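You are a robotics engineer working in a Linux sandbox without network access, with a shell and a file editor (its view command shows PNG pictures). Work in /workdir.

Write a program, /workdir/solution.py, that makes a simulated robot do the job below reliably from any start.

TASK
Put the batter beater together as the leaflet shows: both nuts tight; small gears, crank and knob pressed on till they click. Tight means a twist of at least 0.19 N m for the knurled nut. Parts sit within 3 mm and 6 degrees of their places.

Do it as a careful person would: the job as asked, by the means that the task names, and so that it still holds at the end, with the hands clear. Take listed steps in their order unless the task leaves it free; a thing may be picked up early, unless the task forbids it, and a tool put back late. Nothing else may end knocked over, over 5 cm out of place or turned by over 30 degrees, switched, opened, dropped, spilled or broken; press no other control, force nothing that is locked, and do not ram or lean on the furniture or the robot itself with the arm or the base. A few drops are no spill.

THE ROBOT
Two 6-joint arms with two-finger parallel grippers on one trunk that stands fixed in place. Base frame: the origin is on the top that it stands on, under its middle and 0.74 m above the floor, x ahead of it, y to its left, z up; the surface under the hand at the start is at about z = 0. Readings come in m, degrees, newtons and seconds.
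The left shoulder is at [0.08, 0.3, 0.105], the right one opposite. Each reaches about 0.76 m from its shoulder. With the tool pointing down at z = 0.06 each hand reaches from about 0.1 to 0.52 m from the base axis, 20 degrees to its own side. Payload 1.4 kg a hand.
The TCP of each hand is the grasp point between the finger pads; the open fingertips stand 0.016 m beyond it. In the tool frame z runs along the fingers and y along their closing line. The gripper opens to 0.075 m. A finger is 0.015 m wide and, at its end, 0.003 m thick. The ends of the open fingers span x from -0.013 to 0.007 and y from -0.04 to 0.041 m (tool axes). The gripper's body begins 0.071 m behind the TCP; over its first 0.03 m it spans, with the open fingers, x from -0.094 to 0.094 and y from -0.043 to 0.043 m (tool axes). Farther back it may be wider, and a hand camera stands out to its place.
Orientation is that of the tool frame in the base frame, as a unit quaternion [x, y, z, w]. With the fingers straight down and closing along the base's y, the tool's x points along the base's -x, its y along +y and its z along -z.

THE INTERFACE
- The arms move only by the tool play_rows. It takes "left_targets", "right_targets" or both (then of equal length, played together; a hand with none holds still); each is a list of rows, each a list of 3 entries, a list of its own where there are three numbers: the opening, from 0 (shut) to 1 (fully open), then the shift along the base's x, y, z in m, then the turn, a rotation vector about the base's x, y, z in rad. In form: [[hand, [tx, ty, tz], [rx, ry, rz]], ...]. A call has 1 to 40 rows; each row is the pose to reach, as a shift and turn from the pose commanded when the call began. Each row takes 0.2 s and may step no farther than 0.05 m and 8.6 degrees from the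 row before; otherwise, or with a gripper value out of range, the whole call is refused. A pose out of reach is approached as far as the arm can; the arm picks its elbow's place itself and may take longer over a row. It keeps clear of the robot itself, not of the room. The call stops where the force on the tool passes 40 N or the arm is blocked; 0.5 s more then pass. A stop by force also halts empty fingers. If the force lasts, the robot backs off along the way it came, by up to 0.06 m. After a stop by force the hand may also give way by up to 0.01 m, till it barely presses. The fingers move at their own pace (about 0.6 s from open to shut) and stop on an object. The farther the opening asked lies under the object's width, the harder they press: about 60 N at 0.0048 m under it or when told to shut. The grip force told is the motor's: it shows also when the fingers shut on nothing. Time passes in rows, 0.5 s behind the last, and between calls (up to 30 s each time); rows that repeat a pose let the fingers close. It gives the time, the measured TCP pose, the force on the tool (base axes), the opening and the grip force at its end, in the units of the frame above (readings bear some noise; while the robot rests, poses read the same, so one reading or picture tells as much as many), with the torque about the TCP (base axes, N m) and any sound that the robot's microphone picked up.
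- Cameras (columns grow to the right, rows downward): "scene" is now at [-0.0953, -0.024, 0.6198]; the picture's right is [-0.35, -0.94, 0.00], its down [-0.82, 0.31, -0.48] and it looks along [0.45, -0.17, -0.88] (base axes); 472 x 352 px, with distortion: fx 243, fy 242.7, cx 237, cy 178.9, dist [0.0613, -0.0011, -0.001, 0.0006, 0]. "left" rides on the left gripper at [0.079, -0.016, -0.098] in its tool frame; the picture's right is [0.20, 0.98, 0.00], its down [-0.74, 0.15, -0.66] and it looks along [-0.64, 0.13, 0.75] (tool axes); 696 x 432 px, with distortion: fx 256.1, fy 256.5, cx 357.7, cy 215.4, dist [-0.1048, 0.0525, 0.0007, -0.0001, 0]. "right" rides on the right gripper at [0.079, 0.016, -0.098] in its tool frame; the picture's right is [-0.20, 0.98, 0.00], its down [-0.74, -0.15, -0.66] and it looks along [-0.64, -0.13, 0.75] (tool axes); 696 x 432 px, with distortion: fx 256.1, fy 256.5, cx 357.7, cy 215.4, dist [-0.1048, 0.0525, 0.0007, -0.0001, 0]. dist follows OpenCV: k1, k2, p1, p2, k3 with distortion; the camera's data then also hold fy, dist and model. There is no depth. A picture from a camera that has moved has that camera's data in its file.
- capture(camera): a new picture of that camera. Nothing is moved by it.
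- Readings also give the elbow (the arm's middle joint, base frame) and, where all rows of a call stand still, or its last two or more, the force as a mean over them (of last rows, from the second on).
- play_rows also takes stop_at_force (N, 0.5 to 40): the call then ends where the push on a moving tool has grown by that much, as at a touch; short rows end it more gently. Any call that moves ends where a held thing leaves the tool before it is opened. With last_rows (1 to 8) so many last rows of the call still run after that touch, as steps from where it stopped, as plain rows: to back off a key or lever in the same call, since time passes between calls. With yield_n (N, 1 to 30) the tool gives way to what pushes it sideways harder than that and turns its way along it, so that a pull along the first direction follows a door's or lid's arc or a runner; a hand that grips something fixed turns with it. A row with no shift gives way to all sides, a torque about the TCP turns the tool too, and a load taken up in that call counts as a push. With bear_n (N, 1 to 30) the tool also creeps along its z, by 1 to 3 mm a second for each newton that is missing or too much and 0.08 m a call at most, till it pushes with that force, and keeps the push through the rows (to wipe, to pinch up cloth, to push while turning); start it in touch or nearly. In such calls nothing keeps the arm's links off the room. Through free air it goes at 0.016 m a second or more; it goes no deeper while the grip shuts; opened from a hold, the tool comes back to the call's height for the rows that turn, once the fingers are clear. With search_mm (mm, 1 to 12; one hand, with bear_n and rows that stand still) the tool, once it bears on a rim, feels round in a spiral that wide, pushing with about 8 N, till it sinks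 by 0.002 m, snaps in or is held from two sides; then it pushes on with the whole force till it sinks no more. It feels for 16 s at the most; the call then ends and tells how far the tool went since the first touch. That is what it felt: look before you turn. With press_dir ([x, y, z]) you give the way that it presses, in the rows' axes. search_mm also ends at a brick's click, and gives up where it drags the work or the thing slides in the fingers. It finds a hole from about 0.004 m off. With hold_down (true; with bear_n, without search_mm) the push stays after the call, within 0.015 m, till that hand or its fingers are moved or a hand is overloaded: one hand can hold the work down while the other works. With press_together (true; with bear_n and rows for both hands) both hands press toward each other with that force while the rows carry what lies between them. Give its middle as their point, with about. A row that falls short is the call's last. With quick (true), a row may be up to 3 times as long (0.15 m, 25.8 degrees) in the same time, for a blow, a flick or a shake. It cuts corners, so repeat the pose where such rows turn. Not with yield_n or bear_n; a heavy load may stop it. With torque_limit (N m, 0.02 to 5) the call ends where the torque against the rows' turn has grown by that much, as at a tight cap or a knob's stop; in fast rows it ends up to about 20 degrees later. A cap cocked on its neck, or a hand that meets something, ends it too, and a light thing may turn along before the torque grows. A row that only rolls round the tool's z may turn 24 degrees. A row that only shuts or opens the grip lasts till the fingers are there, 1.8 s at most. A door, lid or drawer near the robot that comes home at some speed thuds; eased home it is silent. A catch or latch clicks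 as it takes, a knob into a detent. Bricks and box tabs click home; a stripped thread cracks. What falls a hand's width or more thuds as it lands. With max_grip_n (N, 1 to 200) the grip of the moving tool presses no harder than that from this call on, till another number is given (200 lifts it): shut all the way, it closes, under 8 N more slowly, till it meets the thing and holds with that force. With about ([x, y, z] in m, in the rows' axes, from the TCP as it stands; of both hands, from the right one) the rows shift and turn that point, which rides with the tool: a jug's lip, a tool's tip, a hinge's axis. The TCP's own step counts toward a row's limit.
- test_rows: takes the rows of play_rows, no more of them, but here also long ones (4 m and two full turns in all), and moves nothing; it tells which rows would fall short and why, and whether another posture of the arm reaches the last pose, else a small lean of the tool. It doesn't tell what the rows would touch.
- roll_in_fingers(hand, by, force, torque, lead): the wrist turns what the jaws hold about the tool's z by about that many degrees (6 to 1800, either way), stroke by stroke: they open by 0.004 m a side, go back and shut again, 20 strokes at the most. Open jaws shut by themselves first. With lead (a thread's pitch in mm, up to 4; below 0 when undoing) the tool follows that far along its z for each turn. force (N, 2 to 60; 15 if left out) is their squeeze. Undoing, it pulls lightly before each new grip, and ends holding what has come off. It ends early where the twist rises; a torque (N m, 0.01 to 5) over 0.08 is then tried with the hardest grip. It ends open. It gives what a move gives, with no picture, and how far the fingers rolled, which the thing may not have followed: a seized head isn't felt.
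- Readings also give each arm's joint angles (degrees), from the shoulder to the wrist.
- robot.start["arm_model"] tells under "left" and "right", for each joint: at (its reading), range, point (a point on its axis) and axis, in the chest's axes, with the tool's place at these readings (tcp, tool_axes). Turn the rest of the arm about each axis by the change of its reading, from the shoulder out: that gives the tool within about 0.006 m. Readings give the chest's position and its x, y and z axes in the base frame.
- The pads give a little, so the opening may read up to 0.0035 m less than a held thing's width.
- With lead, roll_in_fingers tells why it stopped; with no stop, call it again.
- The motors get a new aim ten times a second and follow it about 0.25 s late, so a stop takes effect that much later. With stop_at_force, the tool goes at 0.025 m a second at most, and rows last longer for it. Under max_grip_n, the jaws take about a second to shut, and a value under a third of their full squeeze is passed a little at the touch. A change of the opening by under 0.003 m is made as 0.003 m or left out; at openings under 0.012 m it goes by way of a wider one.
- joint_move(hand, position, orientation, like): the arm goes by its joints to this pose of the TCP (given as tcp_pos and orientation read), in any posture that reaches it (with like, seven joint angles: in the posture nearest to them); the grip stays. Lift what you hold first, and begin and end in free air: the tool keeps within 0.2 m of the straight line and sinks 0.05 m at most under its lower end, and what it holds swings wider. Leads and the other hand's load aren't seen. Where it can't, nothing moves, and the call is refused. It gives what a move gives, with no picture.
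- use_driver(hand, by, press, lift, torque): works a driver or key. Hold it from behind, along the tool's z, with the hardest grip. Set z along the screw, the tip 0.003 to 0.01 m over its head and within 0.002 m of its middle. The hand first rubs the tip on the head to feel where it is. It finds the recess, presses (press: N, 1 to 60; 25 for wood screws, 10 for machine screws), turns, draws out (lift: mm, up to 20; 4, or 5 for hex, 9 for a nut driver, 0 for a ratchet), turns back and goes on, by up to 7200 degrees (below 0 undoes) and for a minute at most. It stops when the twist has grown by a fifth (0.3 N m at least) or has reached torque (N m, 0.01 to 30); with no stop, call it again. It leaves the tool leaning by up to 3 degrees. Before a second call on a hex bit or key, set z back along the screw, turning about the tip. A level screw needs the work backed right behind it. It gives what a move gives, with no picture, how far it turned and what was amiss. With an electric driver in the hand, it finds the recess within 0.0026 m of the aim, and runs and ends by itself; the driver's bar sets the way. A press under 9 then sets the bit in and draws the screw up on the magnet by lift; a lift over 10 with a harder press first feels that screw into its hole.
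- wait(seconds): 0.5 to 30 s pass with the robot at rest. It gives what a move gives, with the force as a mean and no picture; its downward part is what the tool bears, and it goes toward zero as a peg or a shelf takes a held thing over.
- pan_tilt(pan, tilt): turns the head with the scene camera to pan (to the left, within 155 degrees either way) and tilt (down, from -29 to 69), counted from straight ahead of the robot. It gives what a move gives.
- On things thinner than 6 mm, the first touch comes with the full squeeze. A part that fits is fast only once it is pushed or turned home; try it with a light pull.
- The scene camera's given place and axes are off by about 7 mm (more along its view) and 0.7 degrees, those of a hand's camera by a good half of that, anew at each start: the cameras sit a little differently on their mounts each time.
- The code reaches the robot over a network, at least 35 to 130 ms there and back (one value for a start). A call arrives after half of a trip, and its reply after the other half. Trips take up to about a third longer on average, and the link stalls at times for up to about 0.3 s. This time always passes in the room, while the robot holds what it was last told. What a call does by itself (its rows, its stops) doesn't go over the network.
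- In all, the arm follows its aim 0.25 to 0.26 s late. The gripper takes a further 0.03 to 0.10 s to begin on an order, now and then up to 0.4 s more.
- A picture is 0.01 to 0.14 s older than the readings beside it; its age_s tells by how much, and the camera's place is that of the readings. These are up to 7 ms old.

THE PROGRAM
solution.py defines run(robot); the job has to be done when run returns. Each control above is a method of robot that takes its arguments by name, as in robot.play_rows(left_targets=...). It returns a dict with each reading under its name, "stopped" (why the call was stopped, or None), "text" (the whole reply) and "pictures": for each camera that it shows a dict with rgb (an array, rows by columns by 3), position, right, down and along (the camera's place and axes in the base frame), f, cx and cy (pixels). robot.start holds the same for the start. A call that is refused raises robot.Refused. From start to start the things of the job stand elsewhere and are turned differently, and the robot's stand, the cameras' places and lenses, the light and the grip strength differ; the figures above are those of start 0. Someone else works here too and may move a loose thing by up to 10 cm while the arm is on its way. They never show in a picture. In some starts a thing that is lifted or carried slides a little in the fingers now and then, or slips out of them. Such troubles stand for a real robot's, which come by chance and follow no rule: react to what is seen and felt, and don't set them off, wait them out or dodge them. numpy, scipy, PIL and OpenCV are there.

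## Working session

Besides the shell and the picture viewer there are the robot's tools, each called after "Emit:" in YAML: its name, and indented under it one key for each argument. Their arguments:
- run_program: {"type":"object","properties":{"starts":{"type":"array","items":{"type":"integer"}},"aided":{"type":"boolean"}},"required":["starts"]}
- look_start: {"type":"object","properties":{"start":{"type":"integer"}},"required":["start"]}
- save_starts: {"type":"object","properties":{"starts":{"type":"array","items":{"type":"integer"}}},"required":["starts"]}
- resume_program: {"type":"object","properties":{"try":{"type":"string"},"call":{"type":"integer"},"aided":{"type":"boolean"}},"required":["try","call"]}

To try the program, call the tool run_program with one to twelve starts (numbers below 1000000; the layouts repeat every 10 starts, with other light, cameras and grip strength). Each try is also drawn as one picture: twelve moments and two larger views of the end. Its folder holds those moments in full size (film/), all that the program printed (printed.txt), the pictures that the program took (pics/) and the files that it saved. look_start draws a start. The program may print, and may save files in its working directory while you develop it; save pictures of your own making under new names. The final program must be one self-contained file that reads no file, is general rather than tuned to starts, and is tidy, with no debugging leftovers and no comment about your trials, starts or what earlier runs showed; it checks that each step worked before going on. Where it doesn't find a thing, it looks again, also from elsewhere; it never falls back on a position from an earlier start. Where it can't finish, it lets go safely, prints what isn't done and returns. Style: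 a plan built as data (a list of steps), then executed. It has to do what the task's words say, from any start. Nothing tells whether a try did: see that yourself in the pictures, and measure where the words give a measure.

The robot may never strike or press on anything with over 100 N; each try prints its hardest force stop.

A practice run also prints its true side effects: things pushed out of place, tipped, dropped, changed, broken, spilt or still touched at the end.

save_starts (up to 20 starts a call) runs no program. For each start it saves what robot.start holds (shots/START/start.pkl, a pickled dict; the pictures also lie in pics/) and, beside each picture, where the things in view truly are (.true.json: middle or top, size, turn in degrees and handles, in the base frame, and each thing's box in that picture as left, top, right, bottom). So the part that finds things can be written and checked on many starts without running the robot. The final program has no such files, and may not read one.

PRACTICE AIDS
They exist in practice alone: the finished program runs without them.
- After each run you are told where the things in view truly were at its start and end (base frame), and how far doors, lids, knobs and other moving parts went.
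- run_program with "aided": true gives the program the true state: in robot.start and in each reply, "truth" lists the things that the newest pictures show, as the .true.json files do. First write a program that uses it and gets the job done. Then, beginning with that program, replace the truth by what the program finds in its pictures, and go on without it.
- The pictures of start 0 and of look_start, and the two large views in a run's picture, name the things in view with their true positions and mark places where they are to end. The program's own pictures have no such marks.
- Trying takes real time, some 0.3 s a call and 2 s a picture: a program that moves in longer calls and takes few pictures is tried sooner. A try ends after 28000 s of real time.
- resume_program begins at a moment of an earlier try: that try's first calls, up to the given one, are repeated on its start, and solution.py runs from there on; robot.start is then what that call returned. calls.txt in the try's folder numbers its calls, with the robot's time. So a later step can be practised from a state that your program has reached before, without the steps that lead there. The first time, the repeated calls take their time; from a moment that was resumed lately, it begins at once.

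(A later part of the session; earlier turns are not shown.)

```bash
cd /workdir; cat src/f_robot.py src/k_job.py src/l_plan.py
```

```text
# ---------------------------------------------------------------- driving the robot

WIDEST = 0.075
HOVER = 9 * MM
SHOULDER = np.eye(6)[1]
SHAKING = np.outer(np.linspace(1, 0, 15) * (-1) ** np.arange(15), [0.8, -1.6, 1.4, -1.6, 1.5, 1.2]) * DEG


class Arm:
    """One arm: where its motors are, where they were told to go, and what it holds."""

    def __init__(self, rig, hand):
        self.rig, self.hand, self.chain = rig, hand, Chain(hand)
        self.load = self.grasp = None
        self.opening, self.bias = 1.0, np.zeros(6)
        self.read(rig.robot.start)
        self.aim = self.motors
        self.lens = Picture(hand, rig.robot.start["pictures"][hand])
        self.camera_drift = carry(self.lens.pose, inv(self.chain.read_mount)[:3, 3]) - rig.robot.start[hand + "_tcp_pos"]

    def read(self, reply):
        self.motors = self.chain.motors(reply[self.hand + "_joint angles"], reply[self.hand + "_tcp_pos"])
        self.gap = reply[self.hand + "_finger_gap"]

    @property
    def q(self):
        """The motors' angles less what the gears give under their push."""
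        lag = self.aim - self.motors
        return self.motors - BACKLASH * np.tanh(lag / (0.2 * DEG)) - SAG * STIFFNESS * lag

    @property
    def tool(self):
        return self.chain.tool(self.q)

    def mirrored(self, degrees):
        """This arm's joint vector for one that is given for the right arm."""
        return np.array(degrees) * DEG * np.where([1, 0, 0, 0, 1, 1], -self.chain.side, 1)

    def strain(self, q, point, force, torque=(0, 0, 0)):
        """How far the motors must be aimed beyond q to exert a force at a point of the tool's frame, and a torque."""
        frames = self.chain.frames(q)
        return jacobian(frames, carry(frames[6], point)).T @ np.r_[force, torque] / STIFFNESS

    def droop(self, q):
        """How far the joints hang behind their aim from the load, apart from friction."""
        if not self.load:
            return self.bias
        return self.bias + self.strain(q, carry(self.load.grip, self.load.shape.middle), PARTS[self.load.kind].weight * Z)

    def rows_through(self, path):
        """Joint vectors along a path, close enough together to be rows."""
        aims = [self.aim]
        for end in path:
            start = aims[-1]
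            poses = self.chain.read_pose(np.linspace(start, end, 9))
            steps = np.linalg.norm(np.diff(poses[:, :3, 3], axis=0), axis=1) / 0.047
            swings = np.linalg.norm(rotation_of(inv(poses[:-1]) @ poses[1:]), axis=1) / (8.2 * DEG)
            count = 8 * max(steps.max(), swings.max(), np.abs(end - start).max() / (80 * DEG))
            aims += list(np.linspace(start, end, 2 + int(count))[1:])
        return aims[1:]

    def play(self, path, **options):
        """Aims the motors at one joint vector after another."""
        aims = self.rows_through(path)
        for first in range(0, len(aims), 40):
            start, some = self.chain.read_pose(self.aim), np.array(aims[first:first + 40])
            rows = [[self.opening, (pose[:3, 3] - start[:3, 3]).tolist(), rotation_of(pose @ inv(start)).tolist()]
                    for pose in self.chain.read_pose(some)]
            stopped = self.rig.call("play_rows", **{self.hand + "_targets": rows}, **options)["stopped"]
            self.aim = self.motors if stopped else some[-1]
            if stopped:
                raise Trouble(f"the {self.hand} arm was stopped: {stopped}")

    def move(self, path, **options):
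        """Takes the joints through a path, leading each by its friction."""
        aims, last = [], self.q
        lead = np.clip(self.aim - last - self.droop(last), -FRICTION, FRICTION)
        for q in path:
            sense = np.sign(q - last) * (np.abs(q - last) > 0.02 * DEG)
            lead, last = np.where(sense == 0, lead, sense * FRICTION), q
            aims.append(q + lead + self.droop(q))
        self.play(aims, **options)

    def line(self, pose, stride=0.012, pivot=(0, 0, 0)):
        """Moves the tool straight to a pose, by about a stride in each row."""
        start = self.tool
        step, swing = pose[:3, 3] - start[:3, 3], rotation_of(inv(start) @ pose)
        count = 1 + int((np.linalg.norm(step) + 0.1 * np.linalg.norm(swing)) / stride)
        path = self.chain.reach(np.array([shift(share * step) @ start @ turn(share * swing)
                                          for share in np.arange(1, count + 1) / count]), pivot)
        if (slack(path) < 0).any():
            raise Trouble(f"the {self.hand} arm cannot go straight to where it is needed")
        self.move(path)

    def lowered(self, q, point, height):
        """The joint vector in which the shoulder alone has brought a point of the tool's frame to a height."""
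        for _ in range(2):
            frames = self.chain.frames(q)
            here = carry(frames[6], point)
            q = q + SHOULDER * (height - here[2]) / jacobian(frames, here)[2, 1]
        return q

    def miss(self, pose, points):
        """How far beside their places in a pose some points of the tool's frame would come down."""
        places = carry(pose, points)
        q = self.lowered(self.q, points.mean(axis=0), places[:, 2].mean())
        return np.linalg.norm((carry(self.chain.tool(q), points) - places) * [1, 1, 0.3], axis=1).max()

    def poise(self, pose, points, tolerance):
        """Hovers so that the shoulder alone can bring the tool down to a pose.

        A fading shake frees the joints of their friction, so that they stay put while the shoulder moves.
        """
        middle = points.mean(axis=0)
        q = self.lowered(self.chain.reach(pose, middle), middle, carry(pose, middle)[2] + HOVER)
        if slack(q) < 0:
            raise Trouble(f"the {self.hand} arm cannot reach where it is needed")
        for gain in (0.6, 0.4, 0.3, 0.3):
            self.play(q + self.droop(q) + SHAKING)
            self.bias = self.bias + gain * np.clip(q - self.q, -1 * DEG, 1 * DEG)
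            if self.miss(pose, points) < tolerance:
                break

    def dip(self, point, height):
        """Lowers a point of the tool's frame to a height by the shoulder alone."""
        q = self.lowered(self.q, point, height)
        aim = self.aim + SHOULDER * (q + FRICTION + self.droop(q) - self.aim)
        self.play([aim + share * (self.aim - aim) for share in (0.6, 0.35, 0.17, 0.06, 0)])

    def push(self, point, force, torque=(0, 0, 0)):
        """Bears with a force and a torque on what holds a point of the tool's frame."""
        self.play(np.linspace(self.aim, self.q + self.droop(self.q) + self.strain(self.q, point, force, torque), 5)[1:])

    def set_gap(self, gap):
        self.opening = float(np.clip(gap / WIDEST, 0, 1))
        self.play([self.aim] * 2)


class Rig:
    """The robot with its two arms and its cameras."""

    def __init__(self, robot):
        self.robot, self.heard = robot, ""
        self.arms = {hand: Arm(self, hand) for hand in HANDS}
        self.chains = {hand: arm.chain for hand, arm in self.arms.items()}

    def call(self, control, **arguments):
        try:
            reply = getattr(self.robot, control)(**arguments)
        except self.robot.Refused as refusal:
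            raise Trouble(f"the robot refused {control}: {refusal}") from refusal
        self.heard += reply["text"]
        for arm in self.arms.values():
            if arm.hand + "_tcp_pos" in reply:
                arm.read(reply)
        return reply

    def other(self, arm):
        return next(other for other in self.arms.values() if other is not arm)

    def capture(self, camera):
        picture = Picture(camera, self.call("capture", camera=camera)["pictures"][camera])
        if camera in HANDS:
            arm = self.arms[camera]
            arm.motors = joint_angles(arm.chain.read_base, shift(-arm.camera_drift) @ picture.pose @ inv(arm.chain.read_mount))
            picture.pose = arm.tool @ arm.chain.mount
        picture.joints = {hand: arm.q for hand, arm in self.arms.items()}
        picture.gaps = {hand: arm.gap for hand, arm in self.arms.items()}
        picture.blockers = robot_solids(self.chains, picture)
        return picture


# ---------------------------------------------------------------- doing the job

PARKED = (-60, -35, 105, 75, 0, 0)
SURVEY = ((45, 31, 60, 80, 57, -108), (72, -40, 129, 83, 54, -99), (41, 6, 77, 76, 2, -107), (-51, -18, 97, 74, 20, -81),
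          (61, 3, 66, 83, -5, 95), (4, -22, 126, 17, -59, 107), (-50, 35, 55, 66, -51, 108), (-28, 14, 78, 85, -60, 76),
          (-62, 0, 100, 71, -48, 101), (-67, -23, 106, 84, -19, 111))


class Lost(Trouble):
    """A thing is not where it was thought to be."""

    def __init__(self, thing):
        super().__init__(f"the {thing.kind} is not where it was")
        self.thing = thing


class Job:
    """Carries out the steps of a plan."""

    def __init__(self, robot):
        self.rig = Rig(robot)
        self.room = Room(self.rig)
        self.built = {}

    # ---- moving

    def go(self, arm, *goals):
        """Takes an arm to the first of some joint vectors to which there is a way."""
        space = self.room.space(arm)
        for goal in goals:
            path = space.way(goal)
            if path is not None:
                return arm.move(path)
        raise Trouble(f"the {arm.hand} arm finds no way")

    def park(self, arm):
        if np.abs(arm.q - arm.mirrored(PARKED)).max() > 5 * DEG:
            self.go(arm, arm.mirrored(PARKED))

    # ---- finding things

    def survey(self):
        """Looks round with all cameras, calibrates the arms and finds the things."""
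        rig, room, pictures = self.rig, self.room, []
        for arm in rig.arms.values():
            arm.move([arm.q - 28 * DEG * SHOULDER])
        for arm in rig.arms.values():
            self.park(arm)
        for arm in rig.arms.values():
            for degrees in SURVEY:
                path = room.space(arm).way(arm.mirrored(degrees))
                if path is not None:
                    arm.move(path)
                    pictures.append(rig.capture(arm.hand))
            self.park(arm)
        for pan, tilt in ((-28, 58), (28, 58), (0, 55)):
            rig.call("pan_tilt", pan=pan, tilt=tilt)
            pictures.append(rig.capture("scene"))
        room.level, room.far_side = 0, 0.72
        calibration = Calibration(rig.chains, pictures)
        calibration.by_landmarks()
        Search(room, pictures).find(["stand"])
        if room.lacks("stand"):
            raise Trouble("the stand was not found")
        self.built["stand"] = room.first("stand")
        calibration.level_by(self.built["stand"])
        for kinds in (LARGE, SMALL, SMALL):
            if any(map(room.lacks, kinds)):
                Search(room, pictures).find(kinds)
                calibration.by_things(room.things)
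        room.clutter = Search(room, pictures).clutter(calibration.landmarks.points([picture.pose for picture in pictures]))

    def watch(self, arm, step):
        """Brings the other arm's camera to where it sees a held part meet its pins."""
        watcher, thing, seat = self.rig.other(arm), arm.load, self.seat(step)
        ring = carry(turns(2, np.arange(8) * np.pi / 4), 0.009 * X)
        tips = carry(shift(step.travel * Z) @ seat, step.holes)
        points = (tips[:, None, None] + ring[:, None] + np.array([-0.009, 0.004])[:, None] * Z).reshape(-1, 3)
        held = carry(arm.tool @ thing.grip, thing.shape.sparse)
        solids = [moved_solids(other.shape.solids, other.pose) for other in self.built.values()]
        solids += [moved_solids(gripper(arm.gap).solids, arm.tool), moved_solids(thing.shape.solids, arm.tool @ thing.grip)]
        space = self.room.space(watcher, besides=held)
        sweep = arm.chain.reach(np.array([shift(rise * Z) @ seat @ inv(thing.grip) for rise in (0, step.travel + 0.03)]))
        space.robot = np.vstack([space.robot] + [bulk(arm, q) for q in sweep if slack(q) > 0])
        near = 0.09 + 0.6 * np.ptp(tips, axis=0).max()
        views = viewpoints(space, points, np.concatenate(solids), [(arm.tool @ arm.chain.mount)[:3, 3]], (near, near + 0.14))
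        self.go(watcher, *views[:6])

    def seat(self, step):
        return self.built[step.on].pose @ step.seat

    def glance(self, focus):
        """Both hands' pictures of the beater as far as it is built."""
        glance = Glance(self.rig, [self.rig.capture(hand) for hand in HANDS], focus)
        glance.add_built(list(self.built.values()))
        return glance

    def sight(self, arm, step):
        """Looks at a held part and its pins; gives its seat as the arm has to take it."""
        thing = arm.load
        glance = self.glance(carry(arm.tool @ thing.grip, step.holes))
        glance.add_held(arm, 1.5)
        if glance.locate(thing) < 0.45:
            raise Lost(thing)
        thing.grip = inv(arm.tool) @ glance.where(thing, arm)
        for other in self.built.values():
            other.pose = glance.where(other)
        return glance.where(self.built[step.on], arm) @ step.seat

    # ---- handling parts

    def take(self, arm, thing, grasp):
        """Goes over a thing, looks at it and shuts the fingers on it."""
        space = self.room.space(arm, [thing], alone=True)
        q = arm.chain.solve(thing.pose @ grasp.pose)[None]
        gaps = grasp.span + np.array([14, 11, 8, 6]) * MM
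        spare = np.array([space.margins(q, gap)[1, 0] for gap in gaps])
        arm.set_gap(min(gaps[spare >= min(spare[-1], 4 * MM) - 0.5 * MM][0], WIDEST))
        self.go(arm, arm.chain.reach(shift(ABOVE * Z) @ thing.pose @ grasp.pose))
        glance = Glance(self.rig, [self.rig.capture(arm.hand)], carry(thing.pose @ grasp.pose, [grasp.touch]))
        glance.add_lying(thing, 3 * MM)
        if glance.locate(thing) < 0.55:
            raise Lost(thing)
        thing.pose, pose = glance.where(thing), glance.where(thing, arm)
        arm.line(shift(1.5 * HOVER * Z) @ pose @ grasp.pose)
        arm.poise(pose @ grasp.pose, grasp.touch[None], 1.2 * MM)
        arm.dip(grasp.touch, carry(pose @ grasp.pose, grasp.touch)[2])
        grip = inv(arm.tool) @ pose
        arm.set_gap(0)
        if arm.gap < 0.6 * grasp.width - 3 * MM:
            arm.set_gap(grasp.span + 8 * MM)
            arm.line(shift(ABOVE * Z) @ arm.tool)
            raise Lost(thing)
        thing.grip = shift((grasp.touch - carry(grip @ grasp.pose, grasp.touch)) * Y) @ grip
        arm.load, arm.grasp, arm.bias = thing, grasp, np.zeros(6)

    def lift(self, arm):
        """Lifts what an arm has taken, and looks how it lies in the fingers."""
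        thing = arm.load
        arm.line(shift(ABOVE * Z) @ arm.tool)
        glance = Glance(self.rig, [self.rig.capture(arm.hand)], carry(arm.tool, [arm.grasp.touch]))
        glance.add_held(arm, 2)
        if glance.locate(thing) < 0.45:
            raise Lost(thing)
        thing.grip = inv(arm.tool) @ glance.where(thing, arm)

    def let_go(self, arm):
        """Takes the strain off an arm, opens its fingers and lifts it clear."""
        thing = arm.load
        arm.push(arm.grasp.touch, -2 * Z)
        arm.load, arm.bias, thing.grip, thing.pose = None, np.zeros(6), None, arm.tool @ thing.grip
        arm.set_gap(max(arm.grasp.span, arm.gap) + 9 * MM)
        arm.line(shift(ABOVE * Z) @ arm.tool)

    def put_down(self, arm, pose):
        thing = arm.load
        self.go(arm, arm.chain.reach(shift(ABOVE * Z) @ pose @ inv(thing.grip)))
        arm.line(shift(4 * MM * Z) @ pose @ inv(thing.grip))
        arm.line(shift(-2.5 * MM * Z) @ pose @ inv(thing.grip), 2 * MM)
        self.let_go(arm)
        thing.pose = pose

    def fetch(self, step):
        """Takes up the part for a step in a grasp that suits its seat, putting it down in between if need be."""
        things = [thing for thing in self.room.things if thing.kind == step.kind and thing.base is None]
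        for _ in range(4):
            way, thing = min(((plan_carry(self.room, thing, self.seat(step), step.travel, step.fastening), thing)
                              for thing in things), key=lambda option: option[0].cost)
            if np.isinf(way.cost):
                break
            self.park(self.rig.other(way.arm))
            thing.pose, things = thing.pose @ way.relabel, [thing]
            self.take(way.arm, thing, way.grasp)
            self.lift(way.arm)
            if way.last:
                return way.arm
            self.put_down(way.arm, way.end)
        raise Trouble(f"there is no way to take the {step.kind} to its place")

    # ---- putting parts on

    def height(self, arm, step, seat):
        """How far a held part's holes are above where they belong."""
        return np.max((carry(arm.tool @ arm.load.grip, step.holes) - carry(seat, step.holes))[:, 2])

    def thread(self, arm, step):
        """Brings a held part's holes onto the tips of their pins; gives its seat as the arm has to take it."""
        thing, entry = arm.load, shift((step.travel - 1 * MM) * Z)
        over = shift((step.travel + 1.5 * HOVER) * Z)
        self.go(arm, arm.chain.reach(over @ self.seat(step) @ inv(thing.grip), carry(thing.grip, step.holes.mean(axis=0))))
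        self.watch(arm, step)
        for attempt in range(5):
            for look in range(4):
                seat = self.sight(arm, step)
                pose, holes = entry @ seat @ inv(thing.grip), carry(thing.grip, step.holes)
                if look and arm.miss(pose, holes) < (0.6 + 0.15 * look) * MM:
                    break
                arm.poise(pose, holes, 0.6 * MM)
            arm.dip(holes.mean(axis=0), carry(seat, step.holes.mean(axis=0))[2] + step.travel - 8 * MM)
            if self.height(arm, step, seat) < step.travel - 3 * MM:
                return seat
            arm.line(over @ seat @ inv(thing.grip), pivot=holes.mean(axis=0))
        raise Trouble(f"the {step.name} does not go onto its pins")

    def lower(self, arm, step, seat):
        """Slides a held part down its pins till it rests."""
        holes = carry(arm.load.grip, step.holes)
        arm.line(shift(-3 * MM * Z) @ seat @ inv(arm.load.grip), 5 * MM, holes.mean(axis=0))

    def press(self, arm, step, seat):
        """Presses a held part down harder and harder till it clicks."""
        hole = carry(arm.load.grip, step.holes[0])
        for force in np.linspace(6, FIRMEST, 6):
            arm.push(hole, -force * Z)
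            if "click" in self.rig.heard:
                return

    def check(self, step, thing):
        """Looks at a part that was put on; gives how far it is above its seat."""
        base = self.built[step.on]
        glance = self.glance(carry(self.seat(step), step.holes))
        glance.add(thing, glance.frames[base] + [step.seat], np.eye(4), [1.5 * MM, 1.5 * MM, 3 * MM] + [1.5 * DEG] * 3)
        glance.locate(thing)
        thing.base, thing.seat, thing.pose = base, step.seat, glance.where(thing)
        self.built[step.name] = thing
        return inv(glance.where(base) @ step.seat) @ thing.pose

    def attempt(self, step):
        arm = self.fetch(step)
        thing, self.rig.heard = arm.load, ""
        seat = self.thread(arm, step)
        {None: self.lower, "press": self.press}[step.fastening](arm, step, seat)
        self.let_go(arm)
        self.check(step, thing)


# ---------------------------------------------------------------- the plan

class Step:
    """One part to put on, in mm: what carries it, where its seat is on that, and how far it slides along its pins.

    holes are the points of the part that meet the pins' tips first.
    """

    def __init__(self, name, kind, on, at, travel, holes=((0, 0, 0),), fastening=None):
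        self.name, self.kind, self.on, self.fastening = name, kind, on, fastening
        self.seat, self.travel, self.holes = shift(np.array(at) * MM), travel * MM, np.array(holes) * MM


PLAN = [
    Step("pot", "pot", "stand", (0, 0, 15.8), 80.8, [(*at, 67.7) for at in POSTS]),
    Step("first beater", "beater", "pot", (*SHAFTS[0], 4), 55),
    Step("second beater", "beater", "pot", (*SHAFTS[1], 4), 55),
    Step("bridge", "bridge", "stand", (0, 0, 111.7), 52.6, [(*at, 0) for at in POSTS]),
    Step("first small gear", "small gear", "first beater", (0, 0, 100.5), 13.2, fastening="press"),
    Step("second small gear", "small gear", "second beater", (0, 0, 100.5), 13.2, fastening="press"),
    Step("drive gear", "drive gear", "bridge", (0, 0, 8), 14.5),
    Step("first sleeve", "sleeve", "stand", (*POSTS[0], 119.7), 44.6),
    Step("second sleeve", "sleeve", "stand", (*POSTS[1], 119.7), 44.6),
    Step("cover", "cover", "stand", (0, 0, 140.5), 23.8, [(*at, 0) for at in POSTS]),
    Step("first nut", "nut", "stand", (*POSTS[0], 147.9), 16.4, fastening="screw"),
    Step("second nut", "nut", "stand", (*POSTS[1], 147.9), 16.4, fastening="screw"),
    Step("crank", "crank", "drive gear", (0, 0, 35.8), 9.2, fastening="press"),
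    Step("knob", "knob", "crank", (*CRANK_PIN, 11.1), 18.7, fastening="press"),
]
```

```bash
cd /workdir; cat src/a_geometry.py src/b2_shapes.py src/c_kinematics.py src/g_room.py
```

```text
"""Puts the batter beater together as its leaflet shows.

The arms are first calibrated from their own pictures. Every part has a small solid model whose
outline is fitted to the pictures; one hand carries a part while the other hand's camera watches.
Lengths are in metres and angles in radians unless a name or a comment says otherwise.
"""
import copy
import functools
import itertools

import cv2
import numpy as np
from scipy import ndimage
from scipy.sparse.csgraph import dijkstra
from scipy.spatial import ConvexHull, cKDTree
from scipy.spatial.distance import cdist
from scipy.spatial.transform import Rotation

MM = 0.001
DEG = np.pi / 180
X, Y, Z = np.eye(3)
HANDS = ("left", "right")


class Trouble(Exception):
    """A step did not work out; the text says why."""


# ---------------------------------------------------------------- geometry

def unit(v):
    return v / np.maximum(np.linalg.norm(v, axis=-1, keepdims=True), 1e-12)


def shift(x, y=None, z=None):
    """The pose that only translates, by a vector or by three numbers."""
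    pose = np.eye(4)
    pose[:3, 3] = x if y is None else (x, y, z)
    return pose


def turn(vector):
    """The pose that only rotates, by a rotation vector."""
    pose = np.eye(4)
    pose[:3, :3] = cv2.Rodrigues(np.asarray(vector, float))[0]
    return pose


def turns(axis, angles):
    """Rotations about coordinate axis 0, 1 or 2 as a stack of poses."""
    angles = np.asarray(angles, float)
    poses = np.broadcast_to(np.eye(4), angles.shape + (4, 4)).copy()
    i, j = (axis + 1) % 3, (axis + 2) % 3
    poses[..., i, i] = poses[..., j, j] = np.cos(angles)
    poses[..., j, i] = np.sin(angles)
    poses[..., i, j] = -poses[..., j, i]
    return poses


def inv(pose):
    return np.linalg.inv(pose)


def carry(pose, points):
    """Points given in a frame, expressed in that frame's parent."""
    points = np.asarray(points, float)
    origin = pose[..., None, :3, 3] if points.ndim > 1 else pose[..., :3, 3]
    return points @ pose[..., :3, :3].swapaxes(-1, -2) + origin


def rotation_of(pose):
    return Rotation.from_matrix(pose[..., :3, :3]).as_rotvec()


def angle_between(a, b):
    return np.arccos(np.clip(np.sum(unit(a) * unit(b), axis=-1), -1, 1))


def heading(vector):
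    return np.arctan2(vector[..., 1], vector[..., 0])


def wrap(angle):
    return (angle + np.pi) % (2 * np.pi) - np.pi


def adjoint(pose):
    """Maps a twist (shift, then turn) in a frame to the twist in its parent."""
    result = np.zeros((6, 6))
    result[:3, :3] = result[3:, 3:] = pose[:3, :3]
    result[:3, 3:] = np.cross(pose[:3, 3], pose[:3, :3].T).T
    return result


def rod(radius, low, high, tip=0.0, **how):
    """A cylinder, with a chamfer of the given height at its top."""
    top = [(radius, high - tip), (radius - min(tip, 1.4), high)] if tip else [(radius, high)]
    return Round([(radius, low)] + top, **how)


def hole(radius, low, high, at=(0, 0), unseen=()):
    return Round([(radius, low), (radius, high)], at, kind="hole", unseen=unseen)


def plate(length, width, corner, low, high, at=(0, 0), **how):
    return rod(corner, low, high, at=at, half=(length / 2 - corner, width / 2 - corner), **how)


POSTS = ((92.2, 0), (-92.2, 0))
SHAFTS = ((32.5, 0), (-32.5, 0))
CRANK_PIN = (58, 0)
SHAPES = {
    "stand": Shape(plate(229.7, 134.4, 30, 3, 14.5),
                   *(Round([(5.8, 14.5), (5.8, 110.7), (4.8, 111.7), (2.85, 111.7), (2.85, 162.3), (1.6, 164.3)], at)
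                     for at in POSTS)),
    "pot": Shape(Round([(67.3, 0), (67.3, 83), (66.9, 84.3)], kind="wall", unseen=(1,)), rod(64, 0, 3, kind="room"),
                 *(rod(2.45, 3, 59, 2.5, at=at) for at in SHAFTS),
                 *(plate(46, 27.9, 7, 67.7, 81, (side * 84.7, 0)) for side in (1, -1)),
                 *(hole(6.4, 67.7, 81, at) for at in POSTS)),
    "beater": Shape(Round([(5.85, 0), (5.85, 90), (4.9, 91), (2.9, 91), (2.9, 111.2), (1.5, 113.7)]),
                    Round([(12, 1), (21, 15), (21, 42), (10, 60)], kind="room")),
    "bridge": Shape(plate(212, 44, 12.3, 0, 8), rod(3.7, 8, 22.5, 2),
                    *(hole(3.15, 0, 8, at) for at in POSTS), *(hole(3, 0, 8, at) for at in SHAFTS)),
    "small gear": Shape(rod(7.4, 7, 18.3, 0.6, unseen=(0,)), rod(12, 0, 8, kind="room")),
    "drive gear": Shape(Round([(18.8, 0), (18.8, 7.4), (8.9, 7.4), (8.9, 34.3), (7.4, 35.8), (3.95, 35.8), (3.95, 44), (3, 45)],
                              unseen=(0,)), rod(22.5, 0, 7.4, kind="room")),
    "sleeve": Shape(rod(7.6, 0, 20.8), hole(4.1, 0, 20.8)),
    "cover": Shape(plate(212, 50, 12.7, 0, 7.4), hole(9, 0, 7.4), *(hole(3.65, 0, 7.4, at) for at in POSTS)),
    "nut": Shape(rod(12.15, 0, 11.7, 0.8), hole(3.1, 0, 11.7)),
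    "crank": Shape(rod(10.7, 0, 13.3), plate(62, 14, 6, 0, 11.1, (35, 0)), rod(2.9, 11.1, 29.8, 1, at=CRANK_PIN),
                   hole(4.3, 0, 9, unseen=(1,))),
    "knob": Shape(Round([(9.1, 0), (8.6, 19.6), (11.2, 23), (12.7, 29), (12, 34), (8.1, 37.8), (3, 39)]),
                  hole(3.5, 0, 18, unseen=(1,))),
    "board": Shape(plate(279.6, 210, 1, 0, 7.9), *(rod(2.3, 7.9, 36, at=(96, y)) for y in (-30, 55))),
}


class Look:
    """How a kind of thing shows on the table.

    outline is the share of its model's edges that a picture shows. colour is its brightness, redness and blueness
    against the table's, in logarithms; shiny things show by their edges. rests are the rotation vectors, in degrees,
    with which it can lie still, and perches the heights at which it may lie.
    """

    def __init__(self, count, outline, colour=None, rests=((0, 0, 0),), shiny=False, perches=(0,), seen_at=12):
        self.count, self.outline, self.colour, self.shiny = count, outline, colour and np.array(colour), shiny
        self.rests = [turn(np.array(rest) * DEG) for rest in rests]
        self.perches, self.seen_at = np.array(perches) * MM, seen_at * MM


BLACK = (-1.57, 0.05, -0.04)
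UPRIGHT, OVERTURNED, ON_SIDE = (0, 0, 0), (180, 0, 0), (90, 0, 0)
LOOKS = {
    "stand": Look(1, 0.55, (-0.64, -0.41, -0.39)),
    "board": Look(1, 0.65, (-0.64, 0.39, -0.29)),
    "pot": Look(1, 0.4, shiny=True, seen_at=80),
    "cover": Look(1, 0.62, (-0.93, 1.28, -0.19), perches=(0, 17)),
    "bridge": Look(1, 0.58, (-0.37, 0.12, -0.11), perches=(0, 17)),
    "drive gear": Look(1, 0.37, (-0.94, 0.43, -1.26), (UPRIGHT, (112, 0, 0))),
    "knob": Look(1, 0.42, (-0.75, 1.06, -0.13), (UPRIGHT, (82, 0, 0))),
    "sleeve": Look(2, 0.48, BLACK, (UPRIGHT, ON_SIDE)),
    "small gear": Look(2, 0.54, (0, 0.12, -0.125), (UPRIGHT, OVERTURNED, ON_SIDE)),
    "nut": Look(2, 0.55, (-0.2, 0.1, -0.07), (UPRIGHT, ON_SIDE), shiny=True),
    "beater": Look(2, 0.4, None, (UPRIGHT, (103, 0, 0)), shiny=True),
    "crank": Look(1, 0.4, (-0.25, 0.08, -0.06), (UPRIGHT, ON_SIDE, (-90, 0, 0)), shiny=True),
}
LARGE = ("stand", "board", "pot", "cover", "bridge")
SMALL = tuple(kind for kind in LOOKS if kind not in LARGE)


# ---------------------------------------------------------------- kinematics

JOINT_AXES = (2, 1, 1, 1, 0, 2)
LINKS = (shift(0.02, 0, 0), shift(0, 0, 0.264), shift(-0.06, 0, 0.245), shift(0, 0, 0.074), np.eye(4),
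         shift(0.044, 0, 0.1663))
LOWEST = np.array([-140, -88, 2, -88, -88, -118]) * DEG
HIGHEST = np.array([140, 118, 175, 88, 88, 118]) * DEG
REACHES = np.array([0.45, 0.45, 0.4, 0.25, 0.18, 0.12])
STIFFNESS = np.array([80, 80, 80, 10, 10, 10.0])
FRICTION = np.array([0.4, 0.7, 0.55, 0.6, 0.5, 0.38]) * DEG
BACKLASH = np.array([0.15, 0, 0, 0, 0, 0.04]) * DEG
PLAY = np.array([0.07, 0.06, 0.06, 0.07, 0.08, 0.08]) * DEG
SAG = np.array([0, 0.03, 0.08, 0.2, 0.58, 0]) * DEG
MASSES = ((1.2, 1, (0, 0, 0.13)), (0.9, 2, (-0.04, 0, 0.17)), (0.45, 3, (0, 0, 0.06)), (0.9, 5, (0.01, 0, 0.056)))
CAMERA_TURN = {"left": (-34.35, -27.97, 74.72), "right": (-29.49, -36.25, 96.84)}
LIMBS = ((0, (-0.04, -0.04, -0.105), (0.055, 0.04, 0.04)), (1, (-0.036, -0.05, -0.03), (0.036, 0.05, 0.1)),
         (1, (-0.033, -0.04, 0.1), (0.033, 0.04, 0.3)), (2, (-0.095, -0.036, -0.03), (0.0, 0.036, 0.06)),
         (2, (-0.092, -0.036, 0.06), (-0.028, 0.036, 0.275)), (3, (-0.035, -0.036, -0.03), (0.06, 0.036, 0.11)))


def joint_frames(base, angles):
    """The frame of each joint, then the tool's."""
    pose, frames = base, []
    for joint, (axis, link) in enumerate(zip(JOINT_AXES, LINKS)):
        frames.append(pose @ turns(axis, angles[..., joint]))
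        pose = frames[-1] @ link
    return np.stack(frames + [pose], axis=-3)


def joint_angles(base, poses):
    """The joint angles that reach tool poses; not a number where the arm is too short."""
    wrist = inv(base) @ poses @ inv(LINKS[5])
    swing = heading(wrist[..., :3, 3])
    wrist = turns(2, -swing) @ wrist
    pitch = np.arctan2(wrist[..., 0, 2], wrist[..., 2, 2]) % (2 * np.pi)
    lean = -np.arcsin(np.clip(wrist[..., 1, 2], -1, 1))
    roll = np.arctan2(wrist[..., 1, 0], wrist[..., 1, 1])
    out = wrist[..., 0, 3] - LINKS[0][0, 3] - LINKS[3][2, 3] * np.sin(pitch)
    up = wrist[..., 2, 3] - LINKS[3][2, 3] * np.cos(pitch)
    upper, fore = LINKS[1][2, 3], np.linalg.norm(LINKS[2][:3, 3])
    with np.errstate(invalid="ignore"):
        bend = np.arccos((out ** 2 + up ** 2 - upper ** 2 - fore ** 2) / (2 * upper * fore))
    shoulder = wrap(np.arctan2(out, up) - np.arctan2(fore * np.sin(bend), upper + fore * np.cos(bend)))
    elbow = bend - np.arctan2(LINKS[2][0, 3], LINKS[2][2, 3])
    return np.stack([swing, shoulder, elbow, wrap(pitch - shoulder - elbow), lean, roll], axis=-1)


def jacobian(frames, point):
    """For each joint: the motion of a point that rides with the tool, and the tool's turn."""
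    axes = frames[range(6), :3, JOINT_AXES]
    return np.hstack([np.cross(axes, point - frames[:6, :3, 3]), axes]).T


def gravity(q):
    """Torque of the arm's own weight at each joint."""
    frames = joint_frames(np.eye(4), q)
    torque = np.zeros(q.shape)
    for mass, link, middle in MASSES:
        middle = carry(frames[..., link, :, :], middle)
        for joint in range(1, link + 1):
            frame = frames[..., joint, :3, :]
            moment = np.cross(middle - frame[..., 3], -9.81 * mass * Z)
            torque[..., joint] += np.sum(moment * frame[..., JOINT_AXES[joint]], axis=-1)
    return torque


def slack(q):
    """Angle left to the nearest joint limit or to a straight elbow; negative where out of reach."""
    left = np.minimum(np.minimum(q - LOWEST, HIGHEST - q).min(axis=-1), (q[..., 2] - 24 * DEG) / 2)
    return np.nan_to_num(left, nan=-1.0)


class Chain:
    """An arm as the robot reckons it from its motors' angles q, and as it truly is."""

    def __init__(self, hand):
        self.side = 1 if hand == "left" else -1
        self.base = self.read_base = shift(0.06, 0.3 * self.side, 0.105)
        self.mount = self.read_mount = turn(np.array(CAMERA_TURN[hand]) * DEG) @ shift(0, 0.00374, -0.1265)
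        self.offsets, self.sag, self.trim = np.zeros(6), SAG, np.zeros(6)

    def motors(self, angles, place):
        """The motors' angles from a reading's seven rounded angles and its place of the tool."""
        q = (np.delete(angles, 2) - [0, 0, 0, 0, 90, 0]) * [-self.side, 1, 1, 1, -self.side, -self.side] * DEG
        frames = joint_frames(self.read_base, q)
        moves = jacobian(frames, frames[6, :3, 3])[:3]
        return q + moves.T @ np.linalg.solve(moves @ moves.T + 0.005 * np.eye(3), place - frames[6, :3, 3])

    def read_pose(self, q):
        return joint_frames(self.read_base, q)[..., 6, :, :]

    def true_angles(self, q):
        return q + self.offsets + self.trim + self.sag * gravity(q)

    def frames(self, q):
        return joint_frames(self.base, self.true_angles(q))

    def tool(self, q):
        return self.frames(q)[..., 6, :, :]

    def solve(self, poses):
        """The motors' angles that truly reach tool poses."""
        q = joint_angles(self.base, poses) - self.offsets - self.trim
        return q - self.sag * gravity(q)

    def reach(self, poses, pivot=(0, 0, 0)):
        """Like solve, but the tool leans outward about a point of its frame where the wrist cannot bend far enough."""
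        places = carry(poses, pivot)
        for _ in range(4):
            q = self.solve(poses)
            excess = np.clip(np.nan_to_num(q[..., 3] - HIGHEST[3] + 1.5 * DEG), 0, 1)
            swing = turns(2, np.nan_to_num(q[..., 0]))
            poses = swing @ turns(1, -0.8 * excess) @ swing.swapaxes(-1, -2) @ poses
            poses[..., :3, 3] += places - carry(poses, pivot)
        return q


LIMB_SOLIDS = [(link, hull(box_corners(low, high))) for link, low, high in LIMBS]
LIMB_SPHERES = [(link, fill(low, high)) for link, low, high in LIMBS]
CAMERA_SOLID = hull(box_corners((-0.016, -0.016, -0.03), (0.016, 0.016, -0.002)))


def robot_solids(chains, picture):
    """Solids that cover both arms as they stood for a picture, but not the camera that took it."""
    solids = []
    for hand, chain in chains.items():
        frames = chain.frames(picture.joints[hand])
        tool = picture.pose @ inv(chain.mount) if hand == picture.camera else frames[6]
        solids += list(moved_solids(gripper(picture.gaps[hand]).solids, tool))
        solids += [moved_solids(solid, frames[link]) for link, solid in LIMB_SOLIDS]
        if hand != picture.camera:
            solids.append(moved_solids(CAMERA_SOLID, tool @ chain.mount))
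    return np.array(solids)


def arm_spheres(chain, q, gap):
    """Middles and radii of spheres that cover an arm, and the link that each belongs to."""
    frames = chain.frames(q)
    groups = LIMB_SPHERES + [(6, gripper(gap).spheres)]
    middles = np.concatenate([carry(frames[..., link, :, :], spheres[:, :3]) for link, spheres in groups], axis=-2)
    return (middles, np.concatenate([spheres[:, 3] for _, spheres in groups]),
            np.concatenate([np.full(len(spheres), link) for link, spheres in groups]))


# ---------------------------------------------------------------- the room, and keeping clear of it

MAST = np.array([(-0.1, 0, z, 0.05) for z in np.arange(0, 0.7, 0.04)])
ARMS_APART = 0.012
PASSING = 0.025
LEVELS = np.array([0, 7.9, 17]) * MM


class Thing:
    """A thing in the room: lying loose, held in a hand, or in its place in the beater."""

    def __init__(self, kind, pose):
        self.kind, self.shape, self.pose = kind, SHAPES[kind], pose
        self.grip = self.base = self.seat = None

    @property
    def middle(self):
        return carry(self.pose, self.shape.middle)

    @property
    def cloud(self):
        return carry(self.pose, self.shape.cloud)

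    def squared(self):
        """The pose that stands squarely on the table, the board or the plates' rest, if the thing about does."""
        up = Z * np.sign(self.pose[2, 2])
        pose = shift(self.middle) @ turn(np.cross(self.pose[:3, 2], up)) @ shift(-self.middle) @ self.pose
        pose[:3, :3] = Rotation.align_vectors([up, pose[:3, 0]], [Z, X], [np.inf, 1])[0].as_matrix()
        lowest = min(carry(pose, self.shape.cloud)[:, 2].min(), pose[2, 3])
        pose[2, 3] += min(LEVELS - lowest, key=abs)
        change = (carry(pose, self.shape.cloud) - self.cloud)[:, 2]
        return pose if np.ptp(change) < 4.5 * MM and abs(change.mean()) < 3.6 * MM else None

    def loosely(self, fit, spread):
        """The thing's frame for a fit: free to slide, and also to tip unless it stands squarely."""
        pose, swing = self.squared(), spread / self.shape.radius
        spreads = [spread] * 3 + [swing] * 3 if pose is None else [spread, spread, 0.2 * MM, 0, 0, swing]
        return [shift(self.middle), fit.loose(spreads), shift(-self.middle) @ (self.pose if pose is None else pose)]

    def overlaps(self, other):
        """Whether two things that were found would fill the same place."""
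        if other.grip is not None or "board" in (self.kind, other.kind):
            return False
        smaller, larger = sorted((self, other), key=lambda thing: thing.shape.radius)
        return np.mean(cKDTree(larger.cloud).query(smaller.cloud)[0] < 4 * MM) > 0.3


class Room:
    """What is known to stand on the table. Until it is surveyed, all of its height counts as taken."""

    def __init__(self, rig):
        self.rig, self.things, self.clutter = rig, [], np.zeros((0, 3))
        self.level, self.far_side, self.rng = 0.175, 0.57, np.random.default_rng(0)

    def first(self, kind):
        return next((thing for thing in self.things if thing.kind == kind), None)

    def lacks(self, kind):
        return LOOKS[kind].count - sum(thing.kind == kind for thing in self.things)

    def floor(self, points):
        """Height of the table or the parts board under some points."""
        heights = np.full(points.shape[:-1], self.level, float)
        board = self.first("board")
        if board:
            inside = np.abs(carry(inv(board.pose), points)[..., :2]) < board.shape.cloud[:, :2].max(axis=0)
            heights[inside.all(axis=-1)] = LEVELS[1]
        return heights

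    def resting(self, shape, pose):
        """The pose raised or lowered till the shape touches the floor."""
        points = carry(pose, shape.cloud)
        return shift(0, 0, (self.floor(points) - points[:, 2]).max()) @ pose

    def space(self, arm, without=(), besides=None, alone=False):
        """The free space for an arm, leaving out some things and adding some points."""
        clouds = [thing.cloud for thing in self.things if thing.grip is None and thing not in without]
        clouds += [self.clutter, [(9, 9, 9)]] + ([] if besides is None else [besides])
        other = self.rig.other(arm)
        return Space(self, arm, np.vstack(clouds), None if alone else bulk(other, other.q))


def bulk(arm, q):
    """Coarse spheres, as rows of middle and radius, round an arm and what it holds."""
    middles, radii, _ = arm_spheres(arm.chain, q, arm.gap)
    spheres = np.c_[middles, radii][(radii > 13 * MM) | (np.arange(len(radii)) % 4 == 0)]
    if arm.load:
        points = carry(arm.chain.tool(q) @ arm.load.grip, arm.load.shape.sparse[::4])
        spheres = np.vstack([spheres, np.c_[points, np.zeros(len(points))]])
    return spheres


class Space:
    """Tells how far an arm stays from everything else, and finds it a way."""

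    def __init__(self, room, arm, cloud, other):
        self.room, self.arm, self.tree = room, arm, cKDTree(cloud)
        self.robot = MAST if other is None else np.vstack([MAST, other])

    def margins(self, q, gap, load=None):
        """For each joint vector, the room left above the floor and the room left to all else.

        A load is given as points in the tool's frame.
        """
        if not len(q):
            return np.zeros((2, 0))
        middles, radii, links = arm_spheres(self.arm.chain, q, gap)
        coarse = (radii > 13 * MM) | (np.arange(len(radii)) % 4 == 0)
        hand, trunk = coarse & (links == 6), links < 2
        folded = np.linalg.norm(middles[:, hand, None] - middles[:, None, trunk], axis=-1) - radii[hand, None] - radii[trunk]
        others = self.robot
        if load is not None:
            middles = np.concatenate([middles, carry(self.arm.chain.tool(q), load)], axis=1)
            radii, links = np.r_[radii, np.zeros(len(load))], np.r_[links, np.full(len(load), 7)]
            coarse = np.r_[coarse, np.arange(len(load)) % 4 == 0]
            foot = np.linalg.norm(middles[:, links == 7, None] - middles[:, None, links == 0], axis=-1) - radii[links == 0]
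            folded = np.minimum(folded, foot.min(axis=(1, 2), keepdims=True))
        apart = (cdist(middles[:, coarse].reshape(-1, 3), others[:, :3]) - others[:, 3]).min(axis=1).reshape(len(q), -1)
        nearest = np.minimum(self.tree.query(middles[:, links > 0], distance_upper_bound=0.075)[0],
                             self.room.far_side - middles[:, links > 0, 0]) - radii[links > 0]
        low = middles[:, links > 1, 2] - self.room.floor(middles[:, links > 1]) - radii[links > 1]
        wide = np.min([folded.min(axis=(1, 2)), (apart - radii[coarse]).min(axis=1) - ARMS_APART, nearest.min(axis=1)], axis=0)
        return np.minimum([low.min(axis=1), wide], 0.035)

    def clearance(self, q, load=None):
        """Room left round the arm for each joint vector; negative also where it is out of reach."""
        result, reached = np.full(len(q), -1.0), slack(q) > 0
        result[reached] = self.margins(q[reached], self.arm.gap, load).min(axis=0)
        return result

    def way(self, goal):
        """Joint vectors that lead from where the arm is to a goal, passing things at a safe distance."""
        arm, rng = self.arm, self.room.rng
        load = carry(arm.load.grip, arm.load.shape.sparse) if arm.load else None
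        ends = np.array([arm.q, goal])
        tips, snug = arm.chain.tool(ends)[:, :3, 3], self.clearance(ends, load=load) - 3 * MM

        def spare(q):
            away = cdist(arm.chain.tool(q)[:, :3, 3], tips)
            return self.clearance(q, load=load) - np.minimum((snug + 0.15 * away).min(axis=1), PASSING)

        def passable(start, end):
            count = 3 + int(np.abs(end - start) @ REACHES / 0.015)
            line = np.linspace(start, end, count)[1:-1]
            return all((spare(line[first::4]) >= 0).all() for first in range(min(4, len(line))))

        if passable(*ends):
            return [goal]
        raised = [q + np.array([0, -back, 0, -tip, 0, 0]) * DEG for q in ends for back in (6, 14, 25, 40) for tip in (0, 25)]
        around = np.array(raised)[rng.integers(len(raised), size=150)]
        blend = rng.random((150, 6)) * (rng.random((150, 6)) < 0.5)
        around += blend * (around[::-1] - around) + rng.standard_normal((150, 6)) * np.array([12, 12, 15, 15, 15, 20]) * DEG
        nodes = np.vstack([raised, around])
        nodes = np.vstack([ends, nodes[spare(nodes) > 3 * MM][:70]])
        costs = cdist(nodes * (REACHES + 0.1), nodes * (REACHES + 0.1)) + 0.03
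        costs[0, 1], proven = np.inf, set()
        for _ in range(400):
            lengths, before = dijkstra(costs, indices=0, return_predecessors=True)
            if np.isinf(lengths[1]):
                break
            route = [1]
            while route[0]:
                route.insert(0, before[route[0]])
            for leg in set(zip(route, route[1:])) - proven:
                if not passable(*nodes[list(leg)]):
                    costs[leg] = np.inf
                    break
                proven.add(leg)
            else:
                return list(nodes[route[1:]])
        return None
```

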